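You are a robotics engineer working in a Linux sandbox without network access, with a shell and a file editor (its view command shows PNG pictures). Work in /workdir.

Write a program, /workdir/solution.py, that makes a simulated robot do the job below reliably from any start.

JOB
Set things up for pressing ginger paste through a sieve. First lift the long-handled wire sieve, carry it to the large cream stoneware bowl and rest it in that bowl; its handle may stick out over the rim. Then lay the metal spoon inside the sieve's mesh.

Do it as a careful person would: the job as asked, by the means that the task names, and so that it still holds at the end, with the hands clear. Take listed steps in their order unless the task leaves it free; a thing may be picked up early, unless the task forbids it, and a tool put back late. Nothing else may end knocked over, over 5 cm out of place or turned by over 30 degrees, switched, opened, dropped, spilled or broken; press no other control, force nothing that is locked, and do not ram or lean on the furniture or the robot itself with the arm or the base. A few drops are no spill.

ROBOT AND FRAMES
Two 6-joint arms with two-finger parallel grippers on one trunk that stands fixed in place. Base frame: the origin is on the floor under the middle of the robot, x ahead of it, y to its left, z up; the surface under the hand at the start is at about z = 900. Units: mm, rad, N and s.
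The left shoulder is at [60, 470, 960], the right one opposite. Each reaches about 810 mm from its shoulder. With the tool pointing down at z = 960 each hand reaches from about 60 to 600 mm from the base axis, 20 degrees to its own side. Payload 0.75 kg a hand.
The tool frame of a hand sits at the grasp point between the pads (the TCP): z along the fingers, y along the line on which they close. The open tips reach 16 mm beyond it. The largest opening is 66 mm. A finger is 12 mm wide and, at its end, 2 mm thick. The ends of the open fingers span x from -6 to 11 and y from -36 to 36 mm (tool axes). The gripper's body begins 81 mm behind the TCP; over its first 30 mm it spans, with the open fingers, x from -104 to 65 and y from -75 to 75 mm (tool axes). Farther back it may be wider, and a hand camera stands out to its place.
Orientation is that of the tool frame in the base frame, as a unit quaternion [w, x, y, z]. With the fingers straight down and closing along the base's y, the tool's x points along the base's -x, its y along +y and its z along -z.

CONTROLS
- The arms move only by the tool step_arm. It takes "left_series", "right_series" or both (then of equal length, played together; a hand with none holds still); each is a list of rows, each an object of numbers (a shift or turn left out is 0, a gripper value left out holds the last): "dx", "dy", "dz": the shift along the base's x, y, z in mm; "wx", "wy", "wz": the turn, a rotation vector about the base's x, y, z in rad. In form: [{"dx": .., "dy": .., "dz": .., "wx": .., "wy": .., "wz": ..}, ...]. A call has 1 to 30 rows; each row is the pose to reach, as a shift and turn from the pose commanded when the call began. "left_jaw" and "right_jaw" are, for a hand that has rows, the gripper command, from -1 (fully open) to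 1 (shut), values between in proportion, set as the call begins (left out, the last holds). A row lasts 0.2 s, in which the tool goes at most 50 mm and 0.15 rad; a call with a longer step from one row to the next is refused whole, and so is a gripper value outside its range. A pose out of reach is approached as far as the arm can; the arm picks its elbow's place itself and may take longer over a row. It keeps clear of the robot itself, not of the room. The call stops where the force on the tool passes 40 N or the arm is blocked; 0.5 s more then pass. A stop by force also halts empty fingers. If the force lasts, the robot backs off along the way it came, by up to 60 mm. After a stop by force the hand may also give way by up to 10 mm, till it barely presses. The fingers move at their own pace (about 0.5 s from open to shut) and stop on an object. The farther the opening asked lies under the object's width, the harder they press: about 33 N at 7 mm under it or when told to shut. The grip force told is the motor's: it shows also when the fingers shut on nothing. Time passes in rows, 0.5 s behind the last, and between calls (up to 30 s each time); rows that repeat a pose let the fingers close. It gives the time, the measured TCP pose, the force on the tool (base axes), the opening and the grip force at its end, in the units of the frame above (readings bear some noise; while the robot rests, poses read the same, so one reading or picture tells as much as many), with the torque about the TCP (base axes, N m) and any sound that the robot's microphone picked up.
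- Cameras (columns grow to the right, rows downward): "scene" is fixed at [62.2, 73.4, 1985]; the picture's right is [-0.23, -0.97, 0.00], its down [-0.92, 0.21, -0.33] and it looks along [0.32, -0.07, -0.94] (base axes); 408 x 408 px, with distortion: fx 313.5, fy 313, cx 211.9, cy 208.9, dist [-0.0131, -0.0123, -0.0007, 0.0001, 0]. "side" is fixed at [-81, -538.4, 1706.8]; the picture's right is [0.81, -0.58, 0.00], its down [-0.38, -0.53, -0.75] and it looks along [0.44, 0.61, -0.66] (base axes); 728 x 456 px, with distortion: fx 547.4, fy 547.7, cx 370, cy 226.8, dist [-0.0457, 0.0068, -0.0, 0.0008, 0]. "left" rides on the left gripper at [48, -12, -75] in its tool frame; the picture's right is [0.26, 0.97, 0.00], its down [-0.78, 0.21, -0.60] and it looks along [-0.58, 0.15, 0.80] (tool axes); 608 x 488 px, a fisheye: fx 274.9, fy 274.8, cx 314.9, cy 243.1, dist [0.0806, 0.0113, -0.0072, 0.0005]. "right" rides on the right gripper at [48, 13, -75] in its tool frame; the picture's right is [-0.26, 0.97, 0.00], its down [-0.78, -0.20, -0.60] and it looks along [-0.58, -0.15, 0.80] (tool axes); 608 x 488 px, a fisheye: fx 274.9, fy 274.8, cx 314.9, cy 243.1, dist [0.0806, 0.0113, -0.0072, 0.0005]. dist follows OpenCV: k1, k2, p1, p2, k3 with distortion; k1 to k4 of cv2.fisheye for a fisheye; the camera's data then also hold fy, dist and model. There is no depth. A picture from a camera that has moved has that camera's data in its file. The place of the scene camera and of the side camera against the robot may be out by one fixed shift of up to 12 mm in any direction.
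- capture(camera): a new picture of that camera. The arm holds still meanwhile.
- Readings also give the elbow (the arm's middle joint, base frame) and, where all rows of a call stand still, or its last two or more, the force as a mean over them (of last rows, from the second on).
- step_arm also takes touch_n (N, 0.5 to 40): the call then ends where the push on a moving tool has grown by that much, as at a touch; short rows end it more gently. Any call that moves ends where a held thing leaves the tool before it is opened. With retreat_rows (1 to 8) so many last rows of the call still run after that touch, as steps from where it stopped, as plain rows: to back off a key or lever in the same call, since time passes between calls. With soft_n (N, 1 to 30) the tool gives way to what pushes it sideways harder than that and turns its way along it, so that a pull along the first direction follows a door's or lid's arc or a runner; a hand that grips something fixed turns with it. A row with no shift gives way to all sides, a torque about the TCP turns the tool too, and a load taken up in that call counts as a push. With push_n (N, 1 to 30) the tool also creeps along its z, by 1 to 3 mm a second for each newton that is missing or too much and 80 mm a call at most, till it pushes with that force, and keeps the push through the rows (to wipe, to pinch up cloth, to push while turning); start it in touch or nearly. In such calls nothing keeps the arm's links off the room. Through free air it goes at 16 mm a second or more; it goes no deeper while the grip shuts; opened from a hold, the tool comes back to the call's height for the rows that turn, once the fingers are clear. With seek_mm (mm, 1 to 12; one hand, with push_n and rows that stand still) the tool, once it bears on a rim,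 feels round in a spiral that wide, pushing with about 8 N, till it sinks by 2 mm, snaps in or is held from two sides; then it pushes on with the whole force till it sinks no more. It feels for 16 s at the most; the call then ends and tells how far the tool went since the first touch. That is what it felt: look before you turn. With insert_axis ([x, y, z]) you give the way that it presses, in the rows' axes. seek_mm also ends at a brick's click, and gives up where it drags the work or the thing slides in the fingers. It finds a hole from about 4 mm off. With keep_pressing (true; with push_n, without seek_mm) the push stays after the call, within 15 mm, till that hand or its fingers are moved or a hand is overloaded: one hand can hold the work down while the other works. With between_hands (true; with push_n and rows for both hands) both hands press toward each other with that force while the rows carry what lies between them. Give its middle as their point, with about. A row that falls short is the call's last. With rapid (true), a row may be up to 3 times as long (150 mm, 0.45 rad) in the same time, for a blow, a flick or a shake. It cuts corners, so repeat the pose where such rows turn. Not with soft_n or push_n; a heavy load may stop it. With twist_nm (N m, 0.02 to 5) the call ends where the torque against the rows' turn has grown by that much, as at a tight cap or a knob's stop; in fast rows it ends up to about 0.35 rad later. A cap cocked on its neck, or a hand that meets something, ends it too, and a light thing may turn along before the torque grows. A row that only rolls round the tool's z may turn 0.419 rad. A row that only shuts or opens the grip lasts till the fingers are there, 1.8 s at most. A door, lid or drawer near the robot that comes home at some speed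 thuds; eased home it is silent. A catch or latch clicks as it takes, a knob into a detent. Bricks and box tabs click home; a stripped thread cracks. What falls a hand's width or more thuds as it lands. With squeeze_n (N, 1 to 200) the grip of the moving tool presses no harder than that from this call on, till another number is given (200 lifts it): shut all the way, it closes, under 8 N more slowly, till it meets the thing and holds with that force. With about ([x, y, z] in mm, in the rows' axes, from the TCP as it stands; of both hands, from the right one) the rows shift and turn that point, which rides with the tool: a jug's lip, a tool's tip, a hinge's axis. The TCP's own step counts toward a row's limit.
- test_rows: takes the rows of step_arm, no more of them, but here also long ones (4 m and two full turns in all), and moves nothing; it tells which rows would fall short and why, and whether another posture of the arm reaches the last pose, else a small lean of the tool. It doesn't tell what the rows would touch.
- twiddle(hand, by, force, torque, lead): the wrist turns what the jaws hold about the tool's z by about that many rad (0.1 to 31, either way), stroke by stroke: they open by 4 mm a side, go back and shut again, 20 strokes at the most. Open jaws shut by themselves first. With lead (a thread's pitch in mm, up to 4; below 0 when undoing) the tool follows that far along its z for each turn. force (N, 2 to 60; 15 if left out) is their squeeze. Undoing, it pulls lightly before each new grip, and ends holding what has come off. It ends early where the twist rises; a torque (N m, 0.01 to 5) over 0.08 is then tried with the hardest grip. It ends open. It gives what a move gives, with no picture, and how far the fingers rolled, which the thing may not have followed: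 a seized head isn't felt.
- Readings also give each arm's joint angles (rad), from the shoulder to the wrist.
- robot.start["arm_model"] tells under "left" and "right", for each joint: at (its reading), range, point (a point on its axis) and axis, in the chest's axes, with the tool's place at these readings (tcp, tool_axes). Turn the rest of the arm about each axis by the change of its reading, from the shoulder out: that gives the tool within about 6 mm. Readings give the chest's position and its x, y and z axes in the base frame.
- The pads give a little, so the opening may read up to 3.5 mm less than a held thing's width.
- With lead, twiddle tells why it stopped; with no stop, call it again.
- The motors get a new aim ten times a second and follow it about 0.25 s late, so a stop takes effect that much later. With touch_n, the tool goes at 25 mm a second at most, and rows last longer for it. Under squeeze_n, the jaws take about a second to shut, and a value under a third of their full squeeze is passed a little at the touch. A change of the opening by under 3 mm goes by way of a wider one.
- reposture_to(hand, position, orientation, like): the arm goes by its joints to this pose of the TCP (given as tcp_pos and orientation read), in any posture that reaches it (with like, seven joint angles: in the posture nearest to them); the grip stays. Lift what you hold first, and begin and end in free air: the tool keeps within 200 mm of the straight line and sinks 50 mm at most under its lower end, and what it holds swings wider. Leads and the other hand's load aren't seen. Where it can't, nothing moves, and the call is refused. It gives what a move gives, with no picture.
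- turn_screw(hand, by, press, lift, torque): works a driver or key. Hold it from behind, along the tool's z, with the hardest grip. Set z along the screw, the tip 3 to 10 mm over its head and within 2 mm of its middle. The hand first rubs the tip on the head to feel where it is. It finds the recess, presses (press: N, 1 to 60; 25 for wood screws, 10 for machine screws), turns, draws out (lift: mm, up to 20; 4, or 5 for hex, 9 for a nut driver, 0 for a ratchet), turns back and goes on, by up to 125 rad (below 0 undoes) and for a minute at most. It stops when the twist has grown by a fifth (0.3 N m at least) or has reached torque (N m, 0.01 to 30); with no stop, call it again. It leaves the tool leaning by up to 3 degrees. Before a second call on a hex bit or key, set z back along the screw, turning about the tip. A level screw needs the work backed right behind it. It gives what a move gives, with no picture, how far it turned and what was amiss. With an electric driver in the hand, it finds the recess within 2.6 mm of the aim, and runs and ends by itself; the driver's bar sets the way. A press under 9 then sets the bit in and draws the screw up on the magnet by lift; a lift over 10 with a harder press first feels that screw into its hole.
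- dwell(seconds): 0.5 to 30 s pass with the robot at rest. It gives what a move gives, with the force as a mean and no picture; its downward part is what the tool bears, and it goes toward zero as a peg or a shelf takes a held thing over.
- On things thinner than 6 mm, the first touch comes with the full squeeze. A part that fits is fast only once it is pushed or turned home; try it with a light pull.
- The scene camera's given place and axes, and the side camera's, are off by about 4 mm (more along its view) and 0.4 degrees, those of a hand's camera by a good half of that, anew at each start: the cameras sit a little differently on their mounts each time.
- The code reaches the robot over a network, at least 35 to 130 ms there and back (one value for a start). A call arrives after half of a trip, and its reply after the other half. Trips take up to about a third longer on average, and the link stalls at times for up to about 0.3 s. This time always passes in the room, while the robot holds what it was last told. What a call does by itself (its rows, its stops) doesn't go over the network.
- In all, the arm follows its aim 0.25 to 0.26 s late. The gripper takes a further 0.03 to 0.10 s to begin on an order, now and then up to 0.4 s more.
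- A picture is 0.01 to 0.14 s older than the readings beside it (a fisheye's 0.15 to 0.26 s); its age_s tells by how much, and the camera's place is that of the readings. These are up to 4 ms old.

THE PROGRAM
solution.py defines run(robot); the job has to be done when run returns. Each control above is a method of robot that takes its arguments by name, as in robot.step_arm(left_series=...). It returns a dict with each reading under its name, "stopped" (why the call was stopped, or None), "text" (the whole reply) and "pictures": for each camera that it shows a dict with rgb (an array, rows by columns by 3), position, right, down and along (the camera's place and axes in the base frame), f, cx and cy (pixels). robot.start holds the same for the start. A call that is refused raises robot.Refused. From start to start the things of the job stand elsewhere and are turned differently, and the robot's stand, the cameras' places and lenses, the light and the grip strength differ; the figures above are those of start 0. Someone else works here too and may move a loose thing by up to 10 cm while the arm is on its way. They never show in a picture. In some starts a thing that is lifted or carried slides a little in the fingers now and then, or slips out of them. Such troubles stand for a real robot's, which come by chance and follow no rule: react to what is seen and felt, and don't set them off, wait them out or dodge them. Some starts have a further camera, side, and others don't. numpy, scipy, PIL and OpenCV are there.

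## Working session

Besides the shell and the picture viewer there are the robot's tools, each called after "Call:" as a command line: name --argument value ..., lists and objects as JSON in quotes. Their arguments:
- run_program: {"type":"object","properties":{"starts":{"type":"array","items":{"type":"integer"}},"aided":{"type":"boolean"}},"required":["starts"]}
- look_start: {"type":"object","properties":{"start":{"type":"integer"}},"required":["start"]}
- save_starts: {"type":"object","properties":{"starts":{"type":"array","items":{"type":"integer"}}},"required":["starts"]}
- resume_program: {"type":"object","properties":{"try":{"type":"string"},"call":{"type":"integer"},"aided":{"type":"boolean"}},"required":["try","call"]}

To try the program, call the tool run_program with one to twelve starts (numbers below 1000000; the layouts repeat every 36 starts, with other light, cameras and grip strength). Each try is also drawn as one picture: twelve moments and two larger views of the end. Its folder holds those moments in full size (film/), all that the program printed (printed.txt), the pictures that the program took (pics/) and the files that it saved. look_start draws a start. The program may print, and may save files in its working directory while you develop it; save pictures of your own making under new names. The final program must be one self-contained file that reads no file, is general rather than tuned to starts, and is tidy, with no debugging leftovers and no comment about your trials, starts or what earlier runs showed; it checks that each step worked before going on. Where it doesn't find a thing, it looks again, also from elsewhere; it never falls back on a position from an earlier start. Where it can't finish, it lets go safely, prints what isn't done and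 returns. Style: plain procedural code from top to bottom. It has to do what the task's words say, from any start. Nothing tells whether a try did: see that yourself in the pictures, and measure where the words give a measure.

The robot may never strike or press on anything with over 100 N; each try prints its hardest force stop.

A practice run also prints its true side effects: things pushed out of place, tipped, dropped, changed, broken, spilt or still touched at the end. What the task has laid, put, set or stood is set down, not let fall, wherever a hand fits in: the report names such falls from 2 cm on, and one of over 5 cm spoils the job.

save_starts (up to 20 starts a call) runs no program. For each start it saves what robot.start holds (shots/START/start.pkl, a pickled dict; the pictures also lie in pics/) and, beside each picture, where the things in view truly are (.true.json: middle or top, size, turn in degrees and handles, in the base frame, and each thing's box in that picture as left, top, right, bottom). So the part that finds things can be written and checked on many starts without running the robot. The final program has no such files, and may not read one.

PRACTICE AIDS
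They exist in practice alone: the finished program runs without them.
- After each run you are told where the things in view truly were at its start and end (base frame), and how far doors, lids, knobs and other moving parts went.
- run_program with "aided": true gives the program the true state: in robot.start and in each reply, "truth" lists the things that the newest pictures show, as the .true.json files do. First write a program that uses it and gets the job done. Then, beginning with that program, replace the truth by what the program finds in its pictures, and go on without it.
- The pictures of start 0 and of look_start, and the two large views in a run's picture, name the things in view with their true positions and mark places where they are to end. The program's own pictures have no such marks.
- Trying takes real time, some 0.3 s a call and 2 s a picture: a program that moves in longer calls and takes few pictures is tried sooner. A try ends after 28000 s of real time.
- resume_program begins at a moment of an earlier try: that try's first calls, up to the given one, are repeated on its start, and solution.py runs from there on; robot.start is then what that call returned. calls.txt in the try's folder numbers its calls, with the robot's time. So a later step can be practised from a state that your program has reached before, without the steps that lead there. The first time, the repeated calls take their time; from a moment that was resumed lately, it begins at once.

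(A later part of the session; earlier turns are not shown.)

```bash
cd /workdir; cat t_plan2.py; cat p12.py; cat mkprobe.sh build.sh lg.sh; cat src/debug.py
```

```text
from t_plan import *
from multiprocessing import Pool
def one(s):
    C,tr=clutter(s);b,sv,sp=things(tr);t0=time.time()
    job=dict(clutter=C,bowl=b,sieve=sv,spoon=sp,setbacks=Counter());out=['%2d D=%.0f'%(s,apart(b,SHOULDER['right']))]
    job['ground']=np.array([chain(sv,[-60,0,0,0,0,0])[:2],chain(sv,[150,0,0,0,0,0])[:2],b[:2],sp[:2]])
    for name in('sieve','spoon'):
        for k in range(3):
            c,hand,g,via=plan_move(job,name)
            tree=surroundings(job,'sieve') if name=='spoon' else surroundings(job)
            room=clearance(hand,chain(job[name],g)[None],tree)[0]
            G=carried(name,g)
            if via is None:
                _,rest=plan_rest(job,name,hand,G);h=chain(rest,G)
                out.append('   %s %.1f %s s%.0f y%.0f t%.0f room %.0f -> rest %s hand %s room %.0f'%(name,c,hand,g[0],g[3],g[4],room,wrap((chain(invert(job['sieve']),rest)-[0,0,0,180,0,0]) if name=='spoon' else rest)[3:6],h[2:],clearance(hand,h[None],tree)[0]))
                job[name]=rest
                if name=='sieve': job[name][2]=997;job[name][4]=17
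                break
            out.append('   %s %.1f %s s%.0f y%.0f t%.0f r%.0f room %.0f -> VIA %s'%(name,c,hand,g[0],g[3],g[4],g[5],room,via[[0,1,3]]));job[name]=via
    out[0]+=' %.1fs'%(time.time()-t0)
    return '\n'.join(out)
for l in Pool(2).map(one,eval(sys.argv[1])): print(l)


def plan_pinch(job, hand, tree):
    head = chain(job["spoon"], HEAD)
    turn, pitch, spin, short = grid(range(-20, 21, 5), range(36, 55, 2), [-90, 90], range(25, 56, 5)).T
    ahead, zero = bearing(hand, head), 0 * turn
    tips = chain(np.r_[head[:2], COUNTER + 2, ahead, 0, 0], np.c_[-short, zero, zero, turn, pitch, zero])
    poses = chain(chain(tips, np.c_[zero, zero, zero, spin, zero, zero]), np.c_[zero, -spin / 8, zero + 16, zero, zero, zero])
    slid = poses + np.minimum(short, 30)[:, None] * np.r_[np.cos(np.radians(ahead)), np.sin(np.radians(ahead)), 0, 0, 0, 0]
    cost = stance_cost(hand, poses, tree) + (pitch / 54) ** 8 + short / 8 + (turn / 20) ** 2
    best = cost.argmin()
    print('plan', cost[best], turn[best], pitch[best], spin[best], short[best], 'room', clearance(hand, poses[best][None], tree))
    return poses[best], short[best], spin[best]


def run(robot):
    job={"robot": robot, "reading": robot.start, "ground": np.array([[408,153],[400,-60],[400,-270.]]), "via": None, "carried": None, "full force": 0.0, "mirages": [], "glimpse": {}, "setbacks": Counter()};h='right'
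    survey(job);job['spoon']=truth('spoon');tree=obstacles(job,'spoon')
    def rep(w,cam=h):
        robot.capture(camera=cam);s=truth('spoon');p=hand_pose(job,h);t=chain(p,[0,np.sign(spin)*(opening(job,h)/2+1),-16,0,0,0])
        print(w,'hand',p,'w%.1f g%.0f'%(opening(job,h),job['reading'][h+'_grasp_force']),'span %.0f'%arm_joints(h,p[None])[2][0],'F',np.array(job['reading'][h+'_force']),'spoon',s,'th',Rot.from_euler('z',-bearing(h,p),degrees=True).apply(t[:3]-chain(s*[1,1,1,1,0,0],HEAD)[:3]+[0,0,6]))
    start,short,spin=plan_pinch(job,h,tree)
    out=np.r_[start[:2]-SHOULDER[h][:2],0,0,0,0]/apart(start,SHOULDER[h])
    set_jaws(job,h,20,rows=2)
    if not travel(job,h,threshold(h,start,tree),tree): print('no way');return
    rep('threshold')
    touch_down(job,h,start,14);rep('down')
    play(job,h,hand_pose(job,h)+np.minimum(np.arange(1,11)/8,1)[:,None]*(short+5)*out,push_n=2,insert_axis=[0,0,-1]);rep('slid')
    bear_down(job,h,**{h+'_jaw':1-10/33});rep('half')
    bear_down(job,h,**{h+'_jaw':1});rep('shut')
    p=hand_pose(job,h)
    glide(job,h,raised(p-30*out,10),8);rep('pulled')
    glide(job,h,raised(p-110*out,10),12);rep('pulled')
    sink(job,h,p[2]-10);rep('sunk')
    set_jaws(job,h,20);rep('open')
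    glide(job,h,raised(hand_pose(job,h)-35*out,10),10);rep('back')
    lift(job,h,45);rep('free','scene')
#!/bin/sh
# mkprobe.sh file : library + debug hooks + probe's run
cd /workdir; cat src/0_head.py src/1_vision.py src/1b_find.py src/2_plan.py src/3_move.py src/4_act.py $1 src/debug.py > solution.py
#!/bin/sh
cd /workdir; cat src/0_head.py src/1_vision.py src/1b_find.py src/2_plan.py src/3_move.py src/4_act.py > solution.py
[ "$1" = clean ] || cat src/debug.py >> solution.py
python -m pyflakes solution.py 2>/dev/null || python -c "import ast;ast.parse(open('/workdir/solution.py').read())"
#!/bin/sh
# compact logs of a run batch
for d in runs/$1*; do echo "== $d"; grep -v "^SURVEY bowl\|^lookout.*room [1-9][0-9]\|^pick_up True\|^let go\|^lay_in True\|^marks\|^short \[-\?[0-9] -\?[0-9] -\?[0-9] " $d/log.txt | sed 's/ F\[[^]]*\]//; s/^sight \([a-z]*\) \([0-9.]*\) \[[^]]*\]/  see \1 \2/; s/bowl \([0-9.]*\) \[[^]]*\]/\1/g' | cut -c1-150 | grep "${2:-.}"; done


np.set_printoptions(suppress=True, precision=0, linewidth=200)
import io, time as _time
TR = {}
CAMS = ('scene', 'side')
BOTH = False
DROP = None
LOG = []
def log(*a):
    b = io.StringIO(); print(*a, file=b); LOG.append(' '.join(b.getvalue().split()).replace('[ ', '[').replace('. ', ' ').replace('.]', ']'))
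    open('log.txt', 'w').write('\n'.join(LOG) + '\n')
def truth(n):
    k = {'bowl': 'stoneware mixing bowl'}.get(n, n); t = TR.get(k)
    if t is None: return np.zeros(6) * np.nan
    if n == 'bowl': return np.r_[t['centre'][:2], 1025, 0, 0, 0]
    m = np.array(t['centre']); v = np.array(t['handles'][0]) - m
    if n == 'sieve':
        from scipy.optimize import least_squares
        def res(a):
            R = turns(np.r_[0, 0, 0, a]); tilt = np.degrees(np.arccos(R.apply([0, 0, 1])[2]))
            return np.r_[R.apply([108, 0, 15]) - v, tilt - t['tilt'], wrap(a[0] - t['yaw']), 0.02 * a[2]]
        a = min((least_squares(res, [t['yaw'], 1, r0]) for r0 in (-10, 10)), key=lambda s: s.cost).x
        return chain(chain(np.r_[m + v, a], [0, 0, 0, 0, -6.3, 0]), [-172, 0, 0, 0, 0, 0])
    return np.r_[m - [0, 0, 9], t['yaw'], np.degrees(np.arctan2(-v[2], np.hypot(v[0], v[1]))) - 2, t['tilt']]
def hook(name, after):
    f = globals()[name]
    def g(*a, **k):
        r = f(*a, **k); after(r, *a, **k); return r
    globals()[name] = g
def state(job, h):
    r = job['reading']; return 't%.0f %s %s w%.1f g%.0f F%s' % (r['t'], h[0], hand_pose(job, h), r[h + '_grip_width'], r[h + '_grasp_force'], np.array(r[h + '_force']))
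def on_play(r, job, h, poses, **k):
    if not r: log('  STOP', state(job, h), 'goal', poses[-1], str(job['reading']['stopped'])[16:75])
    for l in job['reading']['text'].split('\n'):
        if 'sound' in l or 'heard' in l: log('  SOUND', l)
hook('play', on_play)
def on_settle(r, job, h, goal, *a, **k):
    e = hand_pose(job, h) - goal
    if np.linalg.norm(e[:3]) > 5: log('  short', wrap(e), 'of', goal)
hook('settle', on_settle)
hook('touch_down', lambda r, job, h, goal, *a: log('  touch', r, state(job, h), 'dz %.0f' % (hand_pose(job, h) - goal)[2]))
hook('sink', lambda r, job, h, z: job.get('via') is not None and abs(job['via'][4]) + abs(job['via'][5]) > 8 and log('  sunk', r, state(job, h)))
hook('bear_down', lambda r, job, h, **k: k.get(h + '_jaw') == 1 and log('  shut', state(job, h)))
hook('lookout', lambda r, h, g, m, t, l=None: log('  lookout', r, 'room %.0f' % headroom(h, r[None], t, None)[0]))
_travel = travel
def travel(job, h, goal, tree, load=None):
    r = route(h, hand_pose(job, h), goal, tree, load)
    if r[1] < 8: log('  route room %.0f top %.0f' % (r[1], r[0][0][2]))
    return _travel(job, h, goal, tree, load)
hook('plan_move', lambda r, job, n: flush() or log('PLAN', n, 'cost %.1f' % r[0], r[1], r[2], 'via', r[3]))
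hook('plan_rest', lambda r, job, n, h, g: log(' rest cost %.1f' % r[0], r[1], 'hand', chain(r[1], g)))
LAST = {}
def on_near(r, *a):
    if LAST.get('view') is not a[0] or r[1] > LAST['near'][1]: LAST.update(near=r, view=a[0], model=a[1])
hook('find_near', on_near)
def on_sight(r, job, h, n, *a, **k):
    p, s = LAST['near']
    if n == 'sieve' and r is not None and not in_bowl(job): p = np.r_[r[:4], p[4:]]
    log('  sight', n, '%.2f' % s, p, 'err', wrap(p - truth(n)), 'pic', LAST['pic'])
    np.savez('fit%d.npz' % LAST['pic'], pose=p, model=LAST['model'], cam=h, truth=truth(n), name=n, guess=job[n], bowl=job['bowl'], width=job['reading'][h + '_grip_width'], hand=hand_pose(job, h))
hook('sight', on_sight)
for _n, _k in (('find_bowl', 'bowl'), ('find_sieve', 'sieve'), ('find_sieve_in_bowl', 'sieve'), ('find_spoon', 'spoon')):
    hook(_n, lambda r, *a, n=_n, k=_k: LAST.setdefault('s', []).append('%s %.2f %s' % (n[5:], r[1], wrap(r[0] - truth(k))[[0, 1, 3, 4]] if r[1] > .2 else '')))
hook('find_spoon_in_sieve', lambda r, *a: log('  in mesh %.2f' % r[1], 'sieve %.2f' % LAST['near'][1], 'pic', LAST['pic']))
hook('find_clutter', lambda r, v, n, *a: LAST.setdefault('s', []).append('%s %.1f%s' % (n[:3], r[1], r[0][:2])))
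def flush(*a, **k):
    if LAST.get('s'): log('SURVEY', ' | '.join(LAST.pop('s')))
hook('survey', flush)
hook('follow_bowl', lambda r, job, n: log('  follow', r, ' | '.join(LAST.pop('s', [])), 'held', wrap(chain(invert(truth(n)), hand_pose(job, LAST['h']))), 'pic', LAST['pic']))
hook('inspect_goal', lambda r, job, h, n, g: (LAST.update(h=h), log('  marks', ' | '.join(LAST.pop('s', [])))))
hook('seek', lambda r, job, f, v, least: least < 0.3 and flush())
def peek(job, h, what):
    job['robot'].capture(camera=h); log('  ' + what, 'in hand', wrap(chain(invert(truth('sieve')), hand_pose(job, h))), 'sieve', truth('sieve')[2:], state(job, h))
hook('set_jaws', lambda r, job, h, w, **k: w == 0 and 'squeeze' not in k and job['reading'][h + '_grip_width'] > 1 and peek(job, h, 'sq%d' % k.get('squeeze', 200)))
hook('set_jaws', lambda r, job, h, w, **k: k.get('squeeze') == 12 and log('  light', state(job, h)))
hook('slide', lambda r, job, h, g, **k: (job['robot'].capture(camera='scene'), log('  slid', r, state(job, h), 'spoon', truth('spoon'))))
hook('let_go', lambda r, job, h, n, g: log('  let go', state(job, h)))
hook('lay_in', lambda r, job, h, n, g: log('  lay_in' if n == 'sieve' else '  laid', r, state(job, h)))
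hook('pick_up', lambda r, job, h, n, *a: log('  pick_up', r, state(job, h)))
def both(job, what):
    tree = surroundings(job, "sieve"); log('  BOTH', what)
    for hand, pose in overlooks(job, tree):
        travel(job, hand, pose, tree); view = picture(job, hand); park(job, hand)
        find_spoon_in_sieve(view, find_near(view, SIEVE, job["sieve"], 6, 16)[0])
if BOTH:
    hook('locate_spoon', lambda r, job, v: LAST.get('both') or LAST.update(both=1) or both(job, 'empty'))
    hook('spoon_in_mesh', lambda r, job: r and both(job, 'full'))
_carry = carry
def carry(job, h, n, grip, goal):
    if n == DROP and not LAST.get('dropped'):
        LAST['dropped'] = 1
        corners, _ = route(h, hand_pose(job, h), goal, obstacles(job, n), load_of(n, grip))
        share = np.random.default_rng().choice([0, 0, 0.3, 0.6])
        glide(job, h, corners[0])
        if share: glide(job, h, between(h, corners[0], corners[1], 10)[int(share * 10)])
        set_jaws(job, h, 50, rows=2); set_jaws(job, h, 0); job['robot'].capture(camera='scene')
        log('DROPPED', share, state(job, h), truth(n))
        return False
    return _carry(job, h, n, grip, goal)
class Spy:
    def __init__(s, r): s.r, s.start, s.Refused, s.n = r, dict(r.start, pictures=dict.fromkeys(CAMS)), r.Refused, 0
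    def capture(s, **k):
        r = s.r.capture(**k); s.n += 1; LAST['pic'] = s.n
        for t in r.get('truth', []): TR[t['name']] = t
        return r
    def step_arm(s, **k): s.n += 1; return s.r.step_arm(**k)
_run = run
def run(robot):
    try: _run(Spy(robot))
    finally: log('END sieve', truth('sieve'), 'spoon', truth('spoon'), 'bowl', truth('bowl')[:2])
```

```bash
cd /workdir; cat src/1_vision.py src/1b_find.py
```

```text
# Seeing

def line(corners, step, weight=1.0):
    """Model rows (point, direction, edge weight, texture weight) along a polyline."""
    corners = np.asarray(corners, float)
    along = np.r_[0, np.cumsum(np.linalg.norm(np.diff(corners, axis=0), axis=1))]
    count = max(2, round(along[-1] / step))
    at = (np.arange(count) + 0.5) * along[-1] / count
    here, ahead = (np.stack([np.interp(s, along, c) for c in corners.T], 1) for s in (at, at + 0.5))
    return np.c_[here, 2 * (ahead - here), np.full(count, weight), np.zeros(count)]


def spots(points, weight):
    """Model rows for places that look busy (positive weight) or calm (negative weight)."""
    return np.c_[np.asarray(points, float), np.tile([1, 0, 0, 0, weight], (len(points), 1))]


def mirrored(half):
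    half = np.array(half, float)
    return np.r_[half, half[-2::-1] * [1, -1, 1]]


def shifted(model, pose):
    return np.c_[placed(pose, model), turns(pose).apply(model[:, 3:6]), model[:, 6:]]


def project(cam, points):
    """Pixel columns and rows of points in the base frame."""
    axes = np.array([cam["right"], cam["down"], cam["along"]], np.float32)
    local = (np.asarray(points, np.float32) - np.asarray(cam["position"], np.float32)) @ axes.T
    x, y, z = local[..., 0], local[..., 1], local[..., 2]
    k = [float(v) for v in cam["dist"]]
    if cam["model"] == "fisheye":
        r = np.hypot(x, y) + 1e-6
        t = np.minimum(np.arctan2(r, z), 1.7)
        s = t * t
        gain = t * (1 + s * (k[0] + s * (k[1] + s * (k[2] + s * k[3])))) / r
    else:
        z = np.maximum(z, 1.0)
        s = np.minimum((x * x + y * y) / (z * z), 1.5)
        gain = (1 + s * (k[0] + s * k[1])) / z
    return cam["f"] * x * gain + cam["cx"], cam["fy"] * y * gain + cam["cy"]


def past_fingers(cam, pose, width):
    """Mask of the part of a hand camera's picture that shows the room."""
    rows, columns = np.indices(cam["rgb"].shape[:2]) - np.array([cam["cy"], cam["cx"]])[:, None, None]
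    mask = ((np.hypot(columns, rows) < 1.2 * cam["f"]) & (rows < 0.55 * cam["f"])).astype(np.uint8)
    for side in (-1, 1):
        finger = np.r_[grid([-7, 7], [0, 3], [-17]), grid([-15, 10], [0, 24], [20]), grid([-30, 20], [0, 60], [60])]
        blot(cam, mask, placed(pose, (finger + [0, width / 2, 0]) * [1, side, 1]))
    return cv2.erode(mask, np.ones((11, 11)))


def blot(cam, image, points):
    """Blank the outline of the points in an image of that camera."""
    cv2.fillConvexPoly(image, cv2.convexHull(np.stack(project(cam, points), 1).astype(np.int32)), (0, 0, 0, 0))


def feature_field(rgb, mask):
    """Per pixel: two channels for the direction of a crisp edge, one for how busy it is, one for the mask."""
    rgb = cv2.GaussianBlur(rgb.astype(np.float32), (0, 0), 0.7)
    rgb = rgb - cv2.GaussianBlur(rgb, (0, 0), 2.5)
    gx = cv2.Sobel(rgb, cv2.CV_32F, 1, 0, scale=1 / 8)
    gy = cv2.Sobel(rgb, cv2.CV_32F, 0, 1, scale=1 / 8)
    xx, yy, xy = (gx * gx).mean(2), (gy * gy).mean(2), (gx * gy).mean(2)
    total = xx + yy + max(4.0, 9 * np.percentile((xx + yy)[mask > 0], 40))
    return (np.dstack([yy - xx, -2 * xy, xx + yy, total]) * (mask / total)[..., None]).astype(np.float32)


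def tinted(view, low, high):
    """The view with a colour range (hue, saturation, value) in place of busyness."""
    field = view["field"].copy()
    inside = cv2.inRange(cv2.cvtColor(view["rgb"], cv2.COLOR_RGB2HSV), low, high) > 0
    field[..., 2] = np.where(inside, 1, -0.5) * field[..., 3]
    return dict(view, field=field)


def thin_only(view):
    """The view with the borders between large light and dark areas turned into shapeless clutter."""
    pixels = view["f"] / np.linalg.norm(view["position"] - [500, 0, COUNTER])
    shade = np.log(cv2.medianBlur(view["rgb"], 2 * int(20 * pixels) + 1).mean(2) + 10)
    steep = pixels * np.hypot(*np.gradient(cv2.GaussianBlur(shade, (0, 0), 9 * pixels))) > 0.014
    return dict(view, field=np.where(steep[..., None], view["field"][..., 3:] * np.float32([0, 0, 1, 1]), view["field"]))


def without(views, points):
    views = [dict(view, field=view["field"].copy()) for view in views]
    for view in views:
        blot(view, view["field"], points)
    return views


def scores(views, model, poses, blur):
    """How well the model matches at each pose, summed over the views; blur is in mm."""
    total = np.zeros(len(poses))
    for view in views:
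        sigma = blur * view["f"] / np.linalg.norm(view["position"] - placed(poses[len(poses) // 2], model).mean(0))
        field = cv2.GaussianBlur(view["field"], (0, 0), max(0.6, sigma))
        for part in np.array_split(np.arange(len(poses)), 1 + len(poses) * len(model) // 200000):
            turn = turns(poses[part]).as_matrix().astype(np.float32).transpose(0, 2, 1)
            points = model[:, :3].astype(np.float32) @ turn + poses[part, None, :3].astype(np.float32)
            u, v = project(view, points)
            du, dv = project(view, points + model[:, 3:6].astype(np.float32) @ turn)
            du, dv = du - u, dv - v
            seen = cv2.remap(field, u, v, cv2.INTER_LINEAR)
            along = (seen[..., 0] * (du * du - dv * dv) + seen[..., 1] * 2 * du * dv) / (du * du + dv * dv + 1e-9)
            total[part] += view["weight"] * np.maximum(along @ model[:, 6] + seen[..., 2] @ model[:, 7], 0)
    return total / np.maximum(model[:, 6:], 0).sum()


def refine(views, model, pose, spread, blurs, trust=None):
    """The best matching pose near the given one, and its score; trust is a pose and its likely errors."""
    mean, spread = np.array(pose, float), np.array(spread, float)
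    cov = np.diag(spread ** 2)
    for blur in blurs:
        cov = cov + np.diag((0.08 * blur * spread) ** 2)
        for _ in range(6):
            poses = RNG.multivariate_normal(mean, cov, 250)
            value = scores(views, model, poses, blur)
            if trust is not None:
                value = value / max(value.max(), 0.01) - 0.01 * (((poses - trust[0]) / trust[1]) ** 2).sum(1)
            best = poses[np.argsort(-value)[:25]]
            cov = 0.3 * cov + 0.7 * (best - mean).T @ (best - mean) / len(best)
            mean = best.mean(0)
    return mean, scores(views, model, mean[None], blurs[-1])[0]


def peaks(views, model, poses, blur, count):
    """The best matching poses, some way apart."""
    found = []
    for pose in poses[np.argsort(-scores(views, model, poses, blur))[:3000]]:
        if len(found) < count and all(apart(pose, other) > 25 for other in found):
            found.append(pose)
    return found


def aligned(view, model):
    """The view of a hand's camera, turned so that it agrees with a model of known things in the base frame."""
    model = shifted(model, np.r_[-view["position"], 0, 0, 0])
    angles = np.arange(-7.5, 8, 1.5)
    start = peaks([view], model[::2], grid(*view["position"][:, None], angles, angles, angles), 4, 1)[0]
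    back = turns(refine([view], model, start, [0, 0, 0, 1, 1, 1], (3, 2))[0]).inv()
    return dict(view, **{axis: back.apply(view[axis]) for axis in ("right", "down", "along")})


# What things look like

def drum(foot, top, height, base=0):
    """Model of an upright round thing: rims, sides and the colour inside."""
    low, high = ring(foot, z=base, count=16)[1:], ring(top, z=height, count=16)[1:]
    inside = np.linspace(low, high, 4)[:, ::2].reshape(-1, 3) * [0.7, 0.7, 1]
    sides = [line(ends, 40, 0.5) for ends in zip(low, high)]
    return np.vstack([line(ring(foot, z=base), 14), line(ring(top, z=height), 14), *sides, spots(inside, 0.7)])


def column(radius, top, x=0.0):
    """Points on the side and top of an upright cylinder."""
    side = [ring(radius, x=x, z=z, count=int(radius / 1.5)) for z in np.arange(top, 0, -12)]
    return np.vstack(side + [ring(r, x=x, z=top, count=int(r / 1.5) + 1) for r in np.arange(0, radius, 12)])


def box(x, y, z):
    return np.c_[[x, x, -x, -x, x], [-y, y, y, -y, -y], [z] * 5]


YELLOW = (20, 130, 80), (32, 255, 255)
CLUTTER = {  # colour range, model, solid shape, span of the turns to try
    "reamer": (YELLOW, np.r_[line(ring(61, z=125), 10), spots(np.r_[ring(50, z=125, count=16), ring(25, z=120, count=8)], 1),
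                             spots([(66, 0, 125)], 2), line([(70, 0, 115), (98, 0, 105)], 6)],
               np.r_[column(66, 132), column(25, 158), column(18, 122, 82)], 360),
    "jar": (YELLOW, drum(37, 35, 128), column(44, 132), 1),
    "bottle": (((88, 55, 30), (112, 255, 190)), drum(29, 29, 140), np.r_[column(40, 170), column(30, 205)], 1),
    "tub": (((0, 0, 130), (180, 70, 255)), drum(72, 89, 207), np.r_[column(94, 208), column(112, 208)[:75]], 1),
    "pan": (((0, 0, 0), (180, 255, 75)),
            np.r_[line(box(122, 65, 68), 14), spots(box(105, 48, 68), 2), spots(box(45, 48, 68), 2),
                  spots(np.r_[box(145, 45, 68), box(90, 88, 68), box(30, 88, 68)], -1.5)],
            grid(np.linspace(-122, 122, 21), np.linspace(-65, 65, 12), [40, 68]), 180),
}
BOWL_RIM = line(ring(127), 10)
SIEVE_RIM = line(ring(88, z=-1), 8)
SIEVE_MESH = spots(np.r_[ring(68, z=-25, count=13)[1:], ring(42, z=-55, count=9)[1:]], 1)
SIEVE_WIRE = np.r_[SIEVE_RIM, line(mirrored([(86, 20, 0), (120, 9.3, 0), (226, 12.2, 0), (234, 9, 0), (238, 0, 0)]), 4.5),
                   line(mirrored([(-88, 16, 0), (-100, 16, 0), (-106, 10, 0), (-106, 0, 0)]), 8)]
SIEVE = np.r_[SIEVE_WIRE, SIEVE_MESH]
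SIEVE_HALO = spots(ring(112, count=18)[1:], -1)
SIEVE_CLEAR = np.r_[np.delete(SIEVE_HALO, [8, 17], 0), spots(grid(np.arange(140, 241, 20), [-32, 32], [0]), -1)]
SPOON_GLINTS = spots(np.r_[ring(20, 11, 63, 6, 9)[1:], [(56, 0, 2), (70, 0, 2)]], 1)
SPOON_HEAD = np.r_[line(ring(31, 19.5, 63, 13), 7), SPOON_GLINTS]
SPOON_STEM = line(mirrored([(33, 2.8, 14), (22, 2.5, 16), (-8, 3.3, 11.5), (-38, 5, 5.5), (-60, 6, 2), (-86, 6, 1.5),
                            (-94, 0, 2)]), 6)
SPOON_CLEAR = spots(np.r_[np.delete(ring(44, 32, 63, 0, 14)[1:], [5, 6, 7], 0), grid(np.arange(-90, 21, 18), [-17, 17], [0]),
                          grid([-108, -116, -124, -132], [0], [0])], -1.5)
SPOON = np.r_[SPOON_HEAD, SPOON_STEM, SPOON_CLEAR]


def bowl_outline(eye):
    """Model of the bowl seen from nearby: all round, the rim or the collar's lower edge, whichever stands out."""
    edges = np.array([line(ring(r, z=z), r / 13) for r, z in ((128, -2), (126, -26))])
    sight_lines = (edges[..., :2] - eye[:2]) / (eye[2] - edges[..., 2:3])
    return edges[(sight_lines * edges[0, :, :2]).sum(-1).argmax(0), np.arange(edges.shape[1])]


def spoon_outline(eye):
    """Model of the spoon seen from nearby, where the belly of its head shows under the rim."""
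    belly = np.vstack([ring(31 * size, 19.5 * size, 63, 13 * size ** 2, 36) for size in np.arange(1, 0, -0.1)])
    sight_lines = (belly[:, :2] - eye[:2]) / (eye[2] - belly[:, 2:])
    edge = belly[cv2.convexHull(sight_lines.astype(np.float32), returnPoints=False)[:, 0]]
    return np.r_[line(np.r_[edge, edge[:1]], 6), SPOON_GLINTS, SPOON_STEM, SPOON_CLEAR]


# Finding things in the whole room

def everywhere(step, z, yaws=(0,), ground=None):
    """Poses on the counter: all within reach, or those round the given places and not in front of them."""
    poses = grid(np.arange(200, 900, step), np.arange(-700, 600, step), [COUNTER + z], yaws, [0], [0])
    if ground is None:
        return poses[np.minimum(*(apart(poses, SHOULDER[hand]) for hand in HANDS)) < 800]
    return poses[(apart(poses[:, None], ground).min(1) < 390) & (poses[:, 0] > ground[:, 0].min() - 70)]


def best_fit(views, model, starts, spread):
    return max((refine(views, model, start, spread, (2, 1)) for start in starts), key=lambda fit: fit[1])


def find_bowl(views):
    return best_fit(views, BOWL_RIM, peaks(views, BOWL_RIM[::2], everywhere(6, 125), 3, 3), [4, 4, 0, 0, 0, 0])


def best_sieve(views, starts):
    """Clutter passes for mesh and handle, so a whole rim with calm round it counts most."""
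    fits = np.array([refine(views, SIEVE, start, [4, 4, 0, 2, 0, 0], (2, 1))[0] for start in starts])
    value = scores(views, np.vstack([SIEVE_WIRE, *[SIEVE_RIM, SIEVE_CLEAR] * 3]), fits, 1) / len(views)
    return fits[value.argmax()], value.max()


def find_sieve(views):
    yaws, shifts = np.arange(-180, 180, 2.5), [-6, 0, 6]
    near = np.r_[grid(shifts, shifts, [-2], yaws, [-6.3], [0]), grid(shifts, shifts, [5], yaws, [-21], [0])]
    rims = peaks(views, np.r_[SIEVE_RIM, SIEVE_MESH, SIEVE_HALO][::2], everywhere(6, 82), 3, 4)
    return best_sieve(views, [peaks(views, SIEVE_WIRE[::2], rim + near, 3, 1)[0] for rim in rims])


def find_sieve_in_bowl(views, bowl):
    shifts = np.arange(-24, 25, 6)
    near = grid(shifts, shifts, [-30], np.arange(-180, 180, 2.5), [15.5], [0])
    pose, score = best_sieve(views, peaks(views, SIEVE_WIRE[::2], bowl * [1, 1, 1, 0, 0, 0] + near, 3, 2))
    return pose, score + 0.07  # the bowl's own rim leaves less calm round it


def find_spoon(views, ground):
    """Head and stem must both be there, as a long edge passes for a stem and any clutter for a head."""
    views = [thin_only(view) for view in views]
    blob = np.r_[spots(np.r_[ring(14, z=8, count=8)[1:], [(0, 0, 5)]], 1), spots(ring(42, count=12)[1:], -0.6)]
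    near = chain(grid(*[np.arange(-12, 13, 4)] * 2, [0], np.arange(-180, 180, 4), [0], [0]), [-63, 0, 0, 0, 0, 0])
    heads = peaks(views, blob, everywhere(5, 0, ground=ground), 3, 20)
    starts = [peaks(views, SPOON[::2], head + near, 3, 1)[0] for head in heads]
    starts = np.array(starts)[np.argsort(-spoon_likeness(views, np.array(starts)))[:4]]
    fits = np.array([refine(views, SPOON, start, [4, 4, 0, 3, 0, 0], (2, 1))[0] for start in starts])
    value = spoon_likeness(views, fits)
    return fits[value.argmax()], value.max()


def spoon_likeness(views, poses):
    clear = SPOON_CLEAR * [1, 1, 1, 1, 1, 1, 1, 0.5]
    head, stem = (scores(views, np.r_[part, clear], poses, 1.5) for part in (SPOON_HEAD, SPOON_STEM))
    return np.sqrt(head * stem)


def spoon_across(sieve, side, slope, skew):
    """Poses of the spoon with its head in the mesh and its stem on the rim, at that side of the sieve."""
    zero = 0 * side
    on_rim = np.c_[86 * np.cos(np.radians(side)), 86 * np.sin(np.radians(side)), zero, side + 180 + skew, -slope, zero]
    return chain(sieve, chain(on_rim, np.c_[96 - 1.75 * slope, zero, zero, zero, zero, zero]))


def find_spoon_in_sieve(view, sieve):
    """Only what shows within the rim counts; an empty mesh has no long straight edges."""
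    outside = np.ones(view["field"].shape, np.float32)
    blot(view, outside, placed(sieve, ring(76)))
    views = [dict(view, field=view["field"] * (1 - outside))]
    poses = spoon_across(sieve, *grid(np.arange(-180, 180, 2), np.arange(6, 43, 6), np.arange(-20, 21, 5)).T)
    model = SPOON_STEM[SPOON_STEM[:, 0] > -45]
    return max((refine(views, model, start, [1, 1, 1, 1, 1, 0], (2, 1), (start, [6, 6, 6, 6, 6, 1]))
                for start in peaks(views, model, poses, 2, 3)), key=lambda fit: fit[1])


def find_clutter(views, name, ground):
    colour, model, _, span = CLUTTER[name]
    views = [tinted(view, *colour) for view in views]
    starts = peaks(views, model[::2], everywhere(10, 0, np.arange(0, span % 360 + 1, 15), ground), 5, 3)
    near = grid([-6, 0, 6], [-6, 0, 6], [0], np.arange(0, span, 7.5), [0], [0])
    starts = [peaks(views, model, start + near, 3, 1)[0] for start in starts]
    return best_fit(views, model, starts, [4, 4, 0, span > 1, 0, 0])


def edge_on(view, poses):
    """Seen from so low an angle, a flat model would match any line."""
    eye = turns(poses).inv().apply(view["position"] - poses[..., :3])
    return eye[..., 2] < 0.25 * np.linalg.norm(eye, axis=-1)


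def nodded(view, poses, degrees):
    """Where the poses seem to be if the camera looks up or down by that much more than its readings tell."""
    turn = Rot.from_rotvec(np.multiply(view["right"], degrees), degrees=True)
    return posed(view["position"] + turn.apply(poses[:, :3] - view["position"]), turn * turns(poses))


def find_near(view, model, guess, leeway, swing, nods=(0,)):
    """Pose and score of a thing in a hand's picture: about where it was guessed, or else a little way off."""
    fits = [(guess, 0)]
    for reach, step, turn in sorted({(24, 4, 0), (24, 4, swing), (108, 6, swing if swing < 90 else 12)}):
        shifts = np.arange(-reach, reach + 1, step)
        near = grid(shifts, shifts, [0], np.arange(-turn, turn + 1, 4), [0], [0])
        near = guess + near[(apart(near, [0, 0]) <= reach) & ~edge_on(view, guess + near)]
        if not len(near):
            continue
        for start in peaks([view], model[::3], np.vstack([nodded(view, near, nod) for nod in nods]), 4, 2):
            trust = start, [25, 25, leeway, 3 + swing, 3.5, 3.5]
            pose, score = refine([view], model, start, [4, 4, 4, 2, 2, 2], (3, 2, 1), trust)
            doubt = 0.8 if apart(pose, guess) > 35 else 0.92 if abs(wrap(pose[3] - guess[3])) > 18 else 1
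            fits.append((pose, 0 if edge_on(view, pose) else score * doubt))
    return max(fits, key=lambda fit: fit[1])
```

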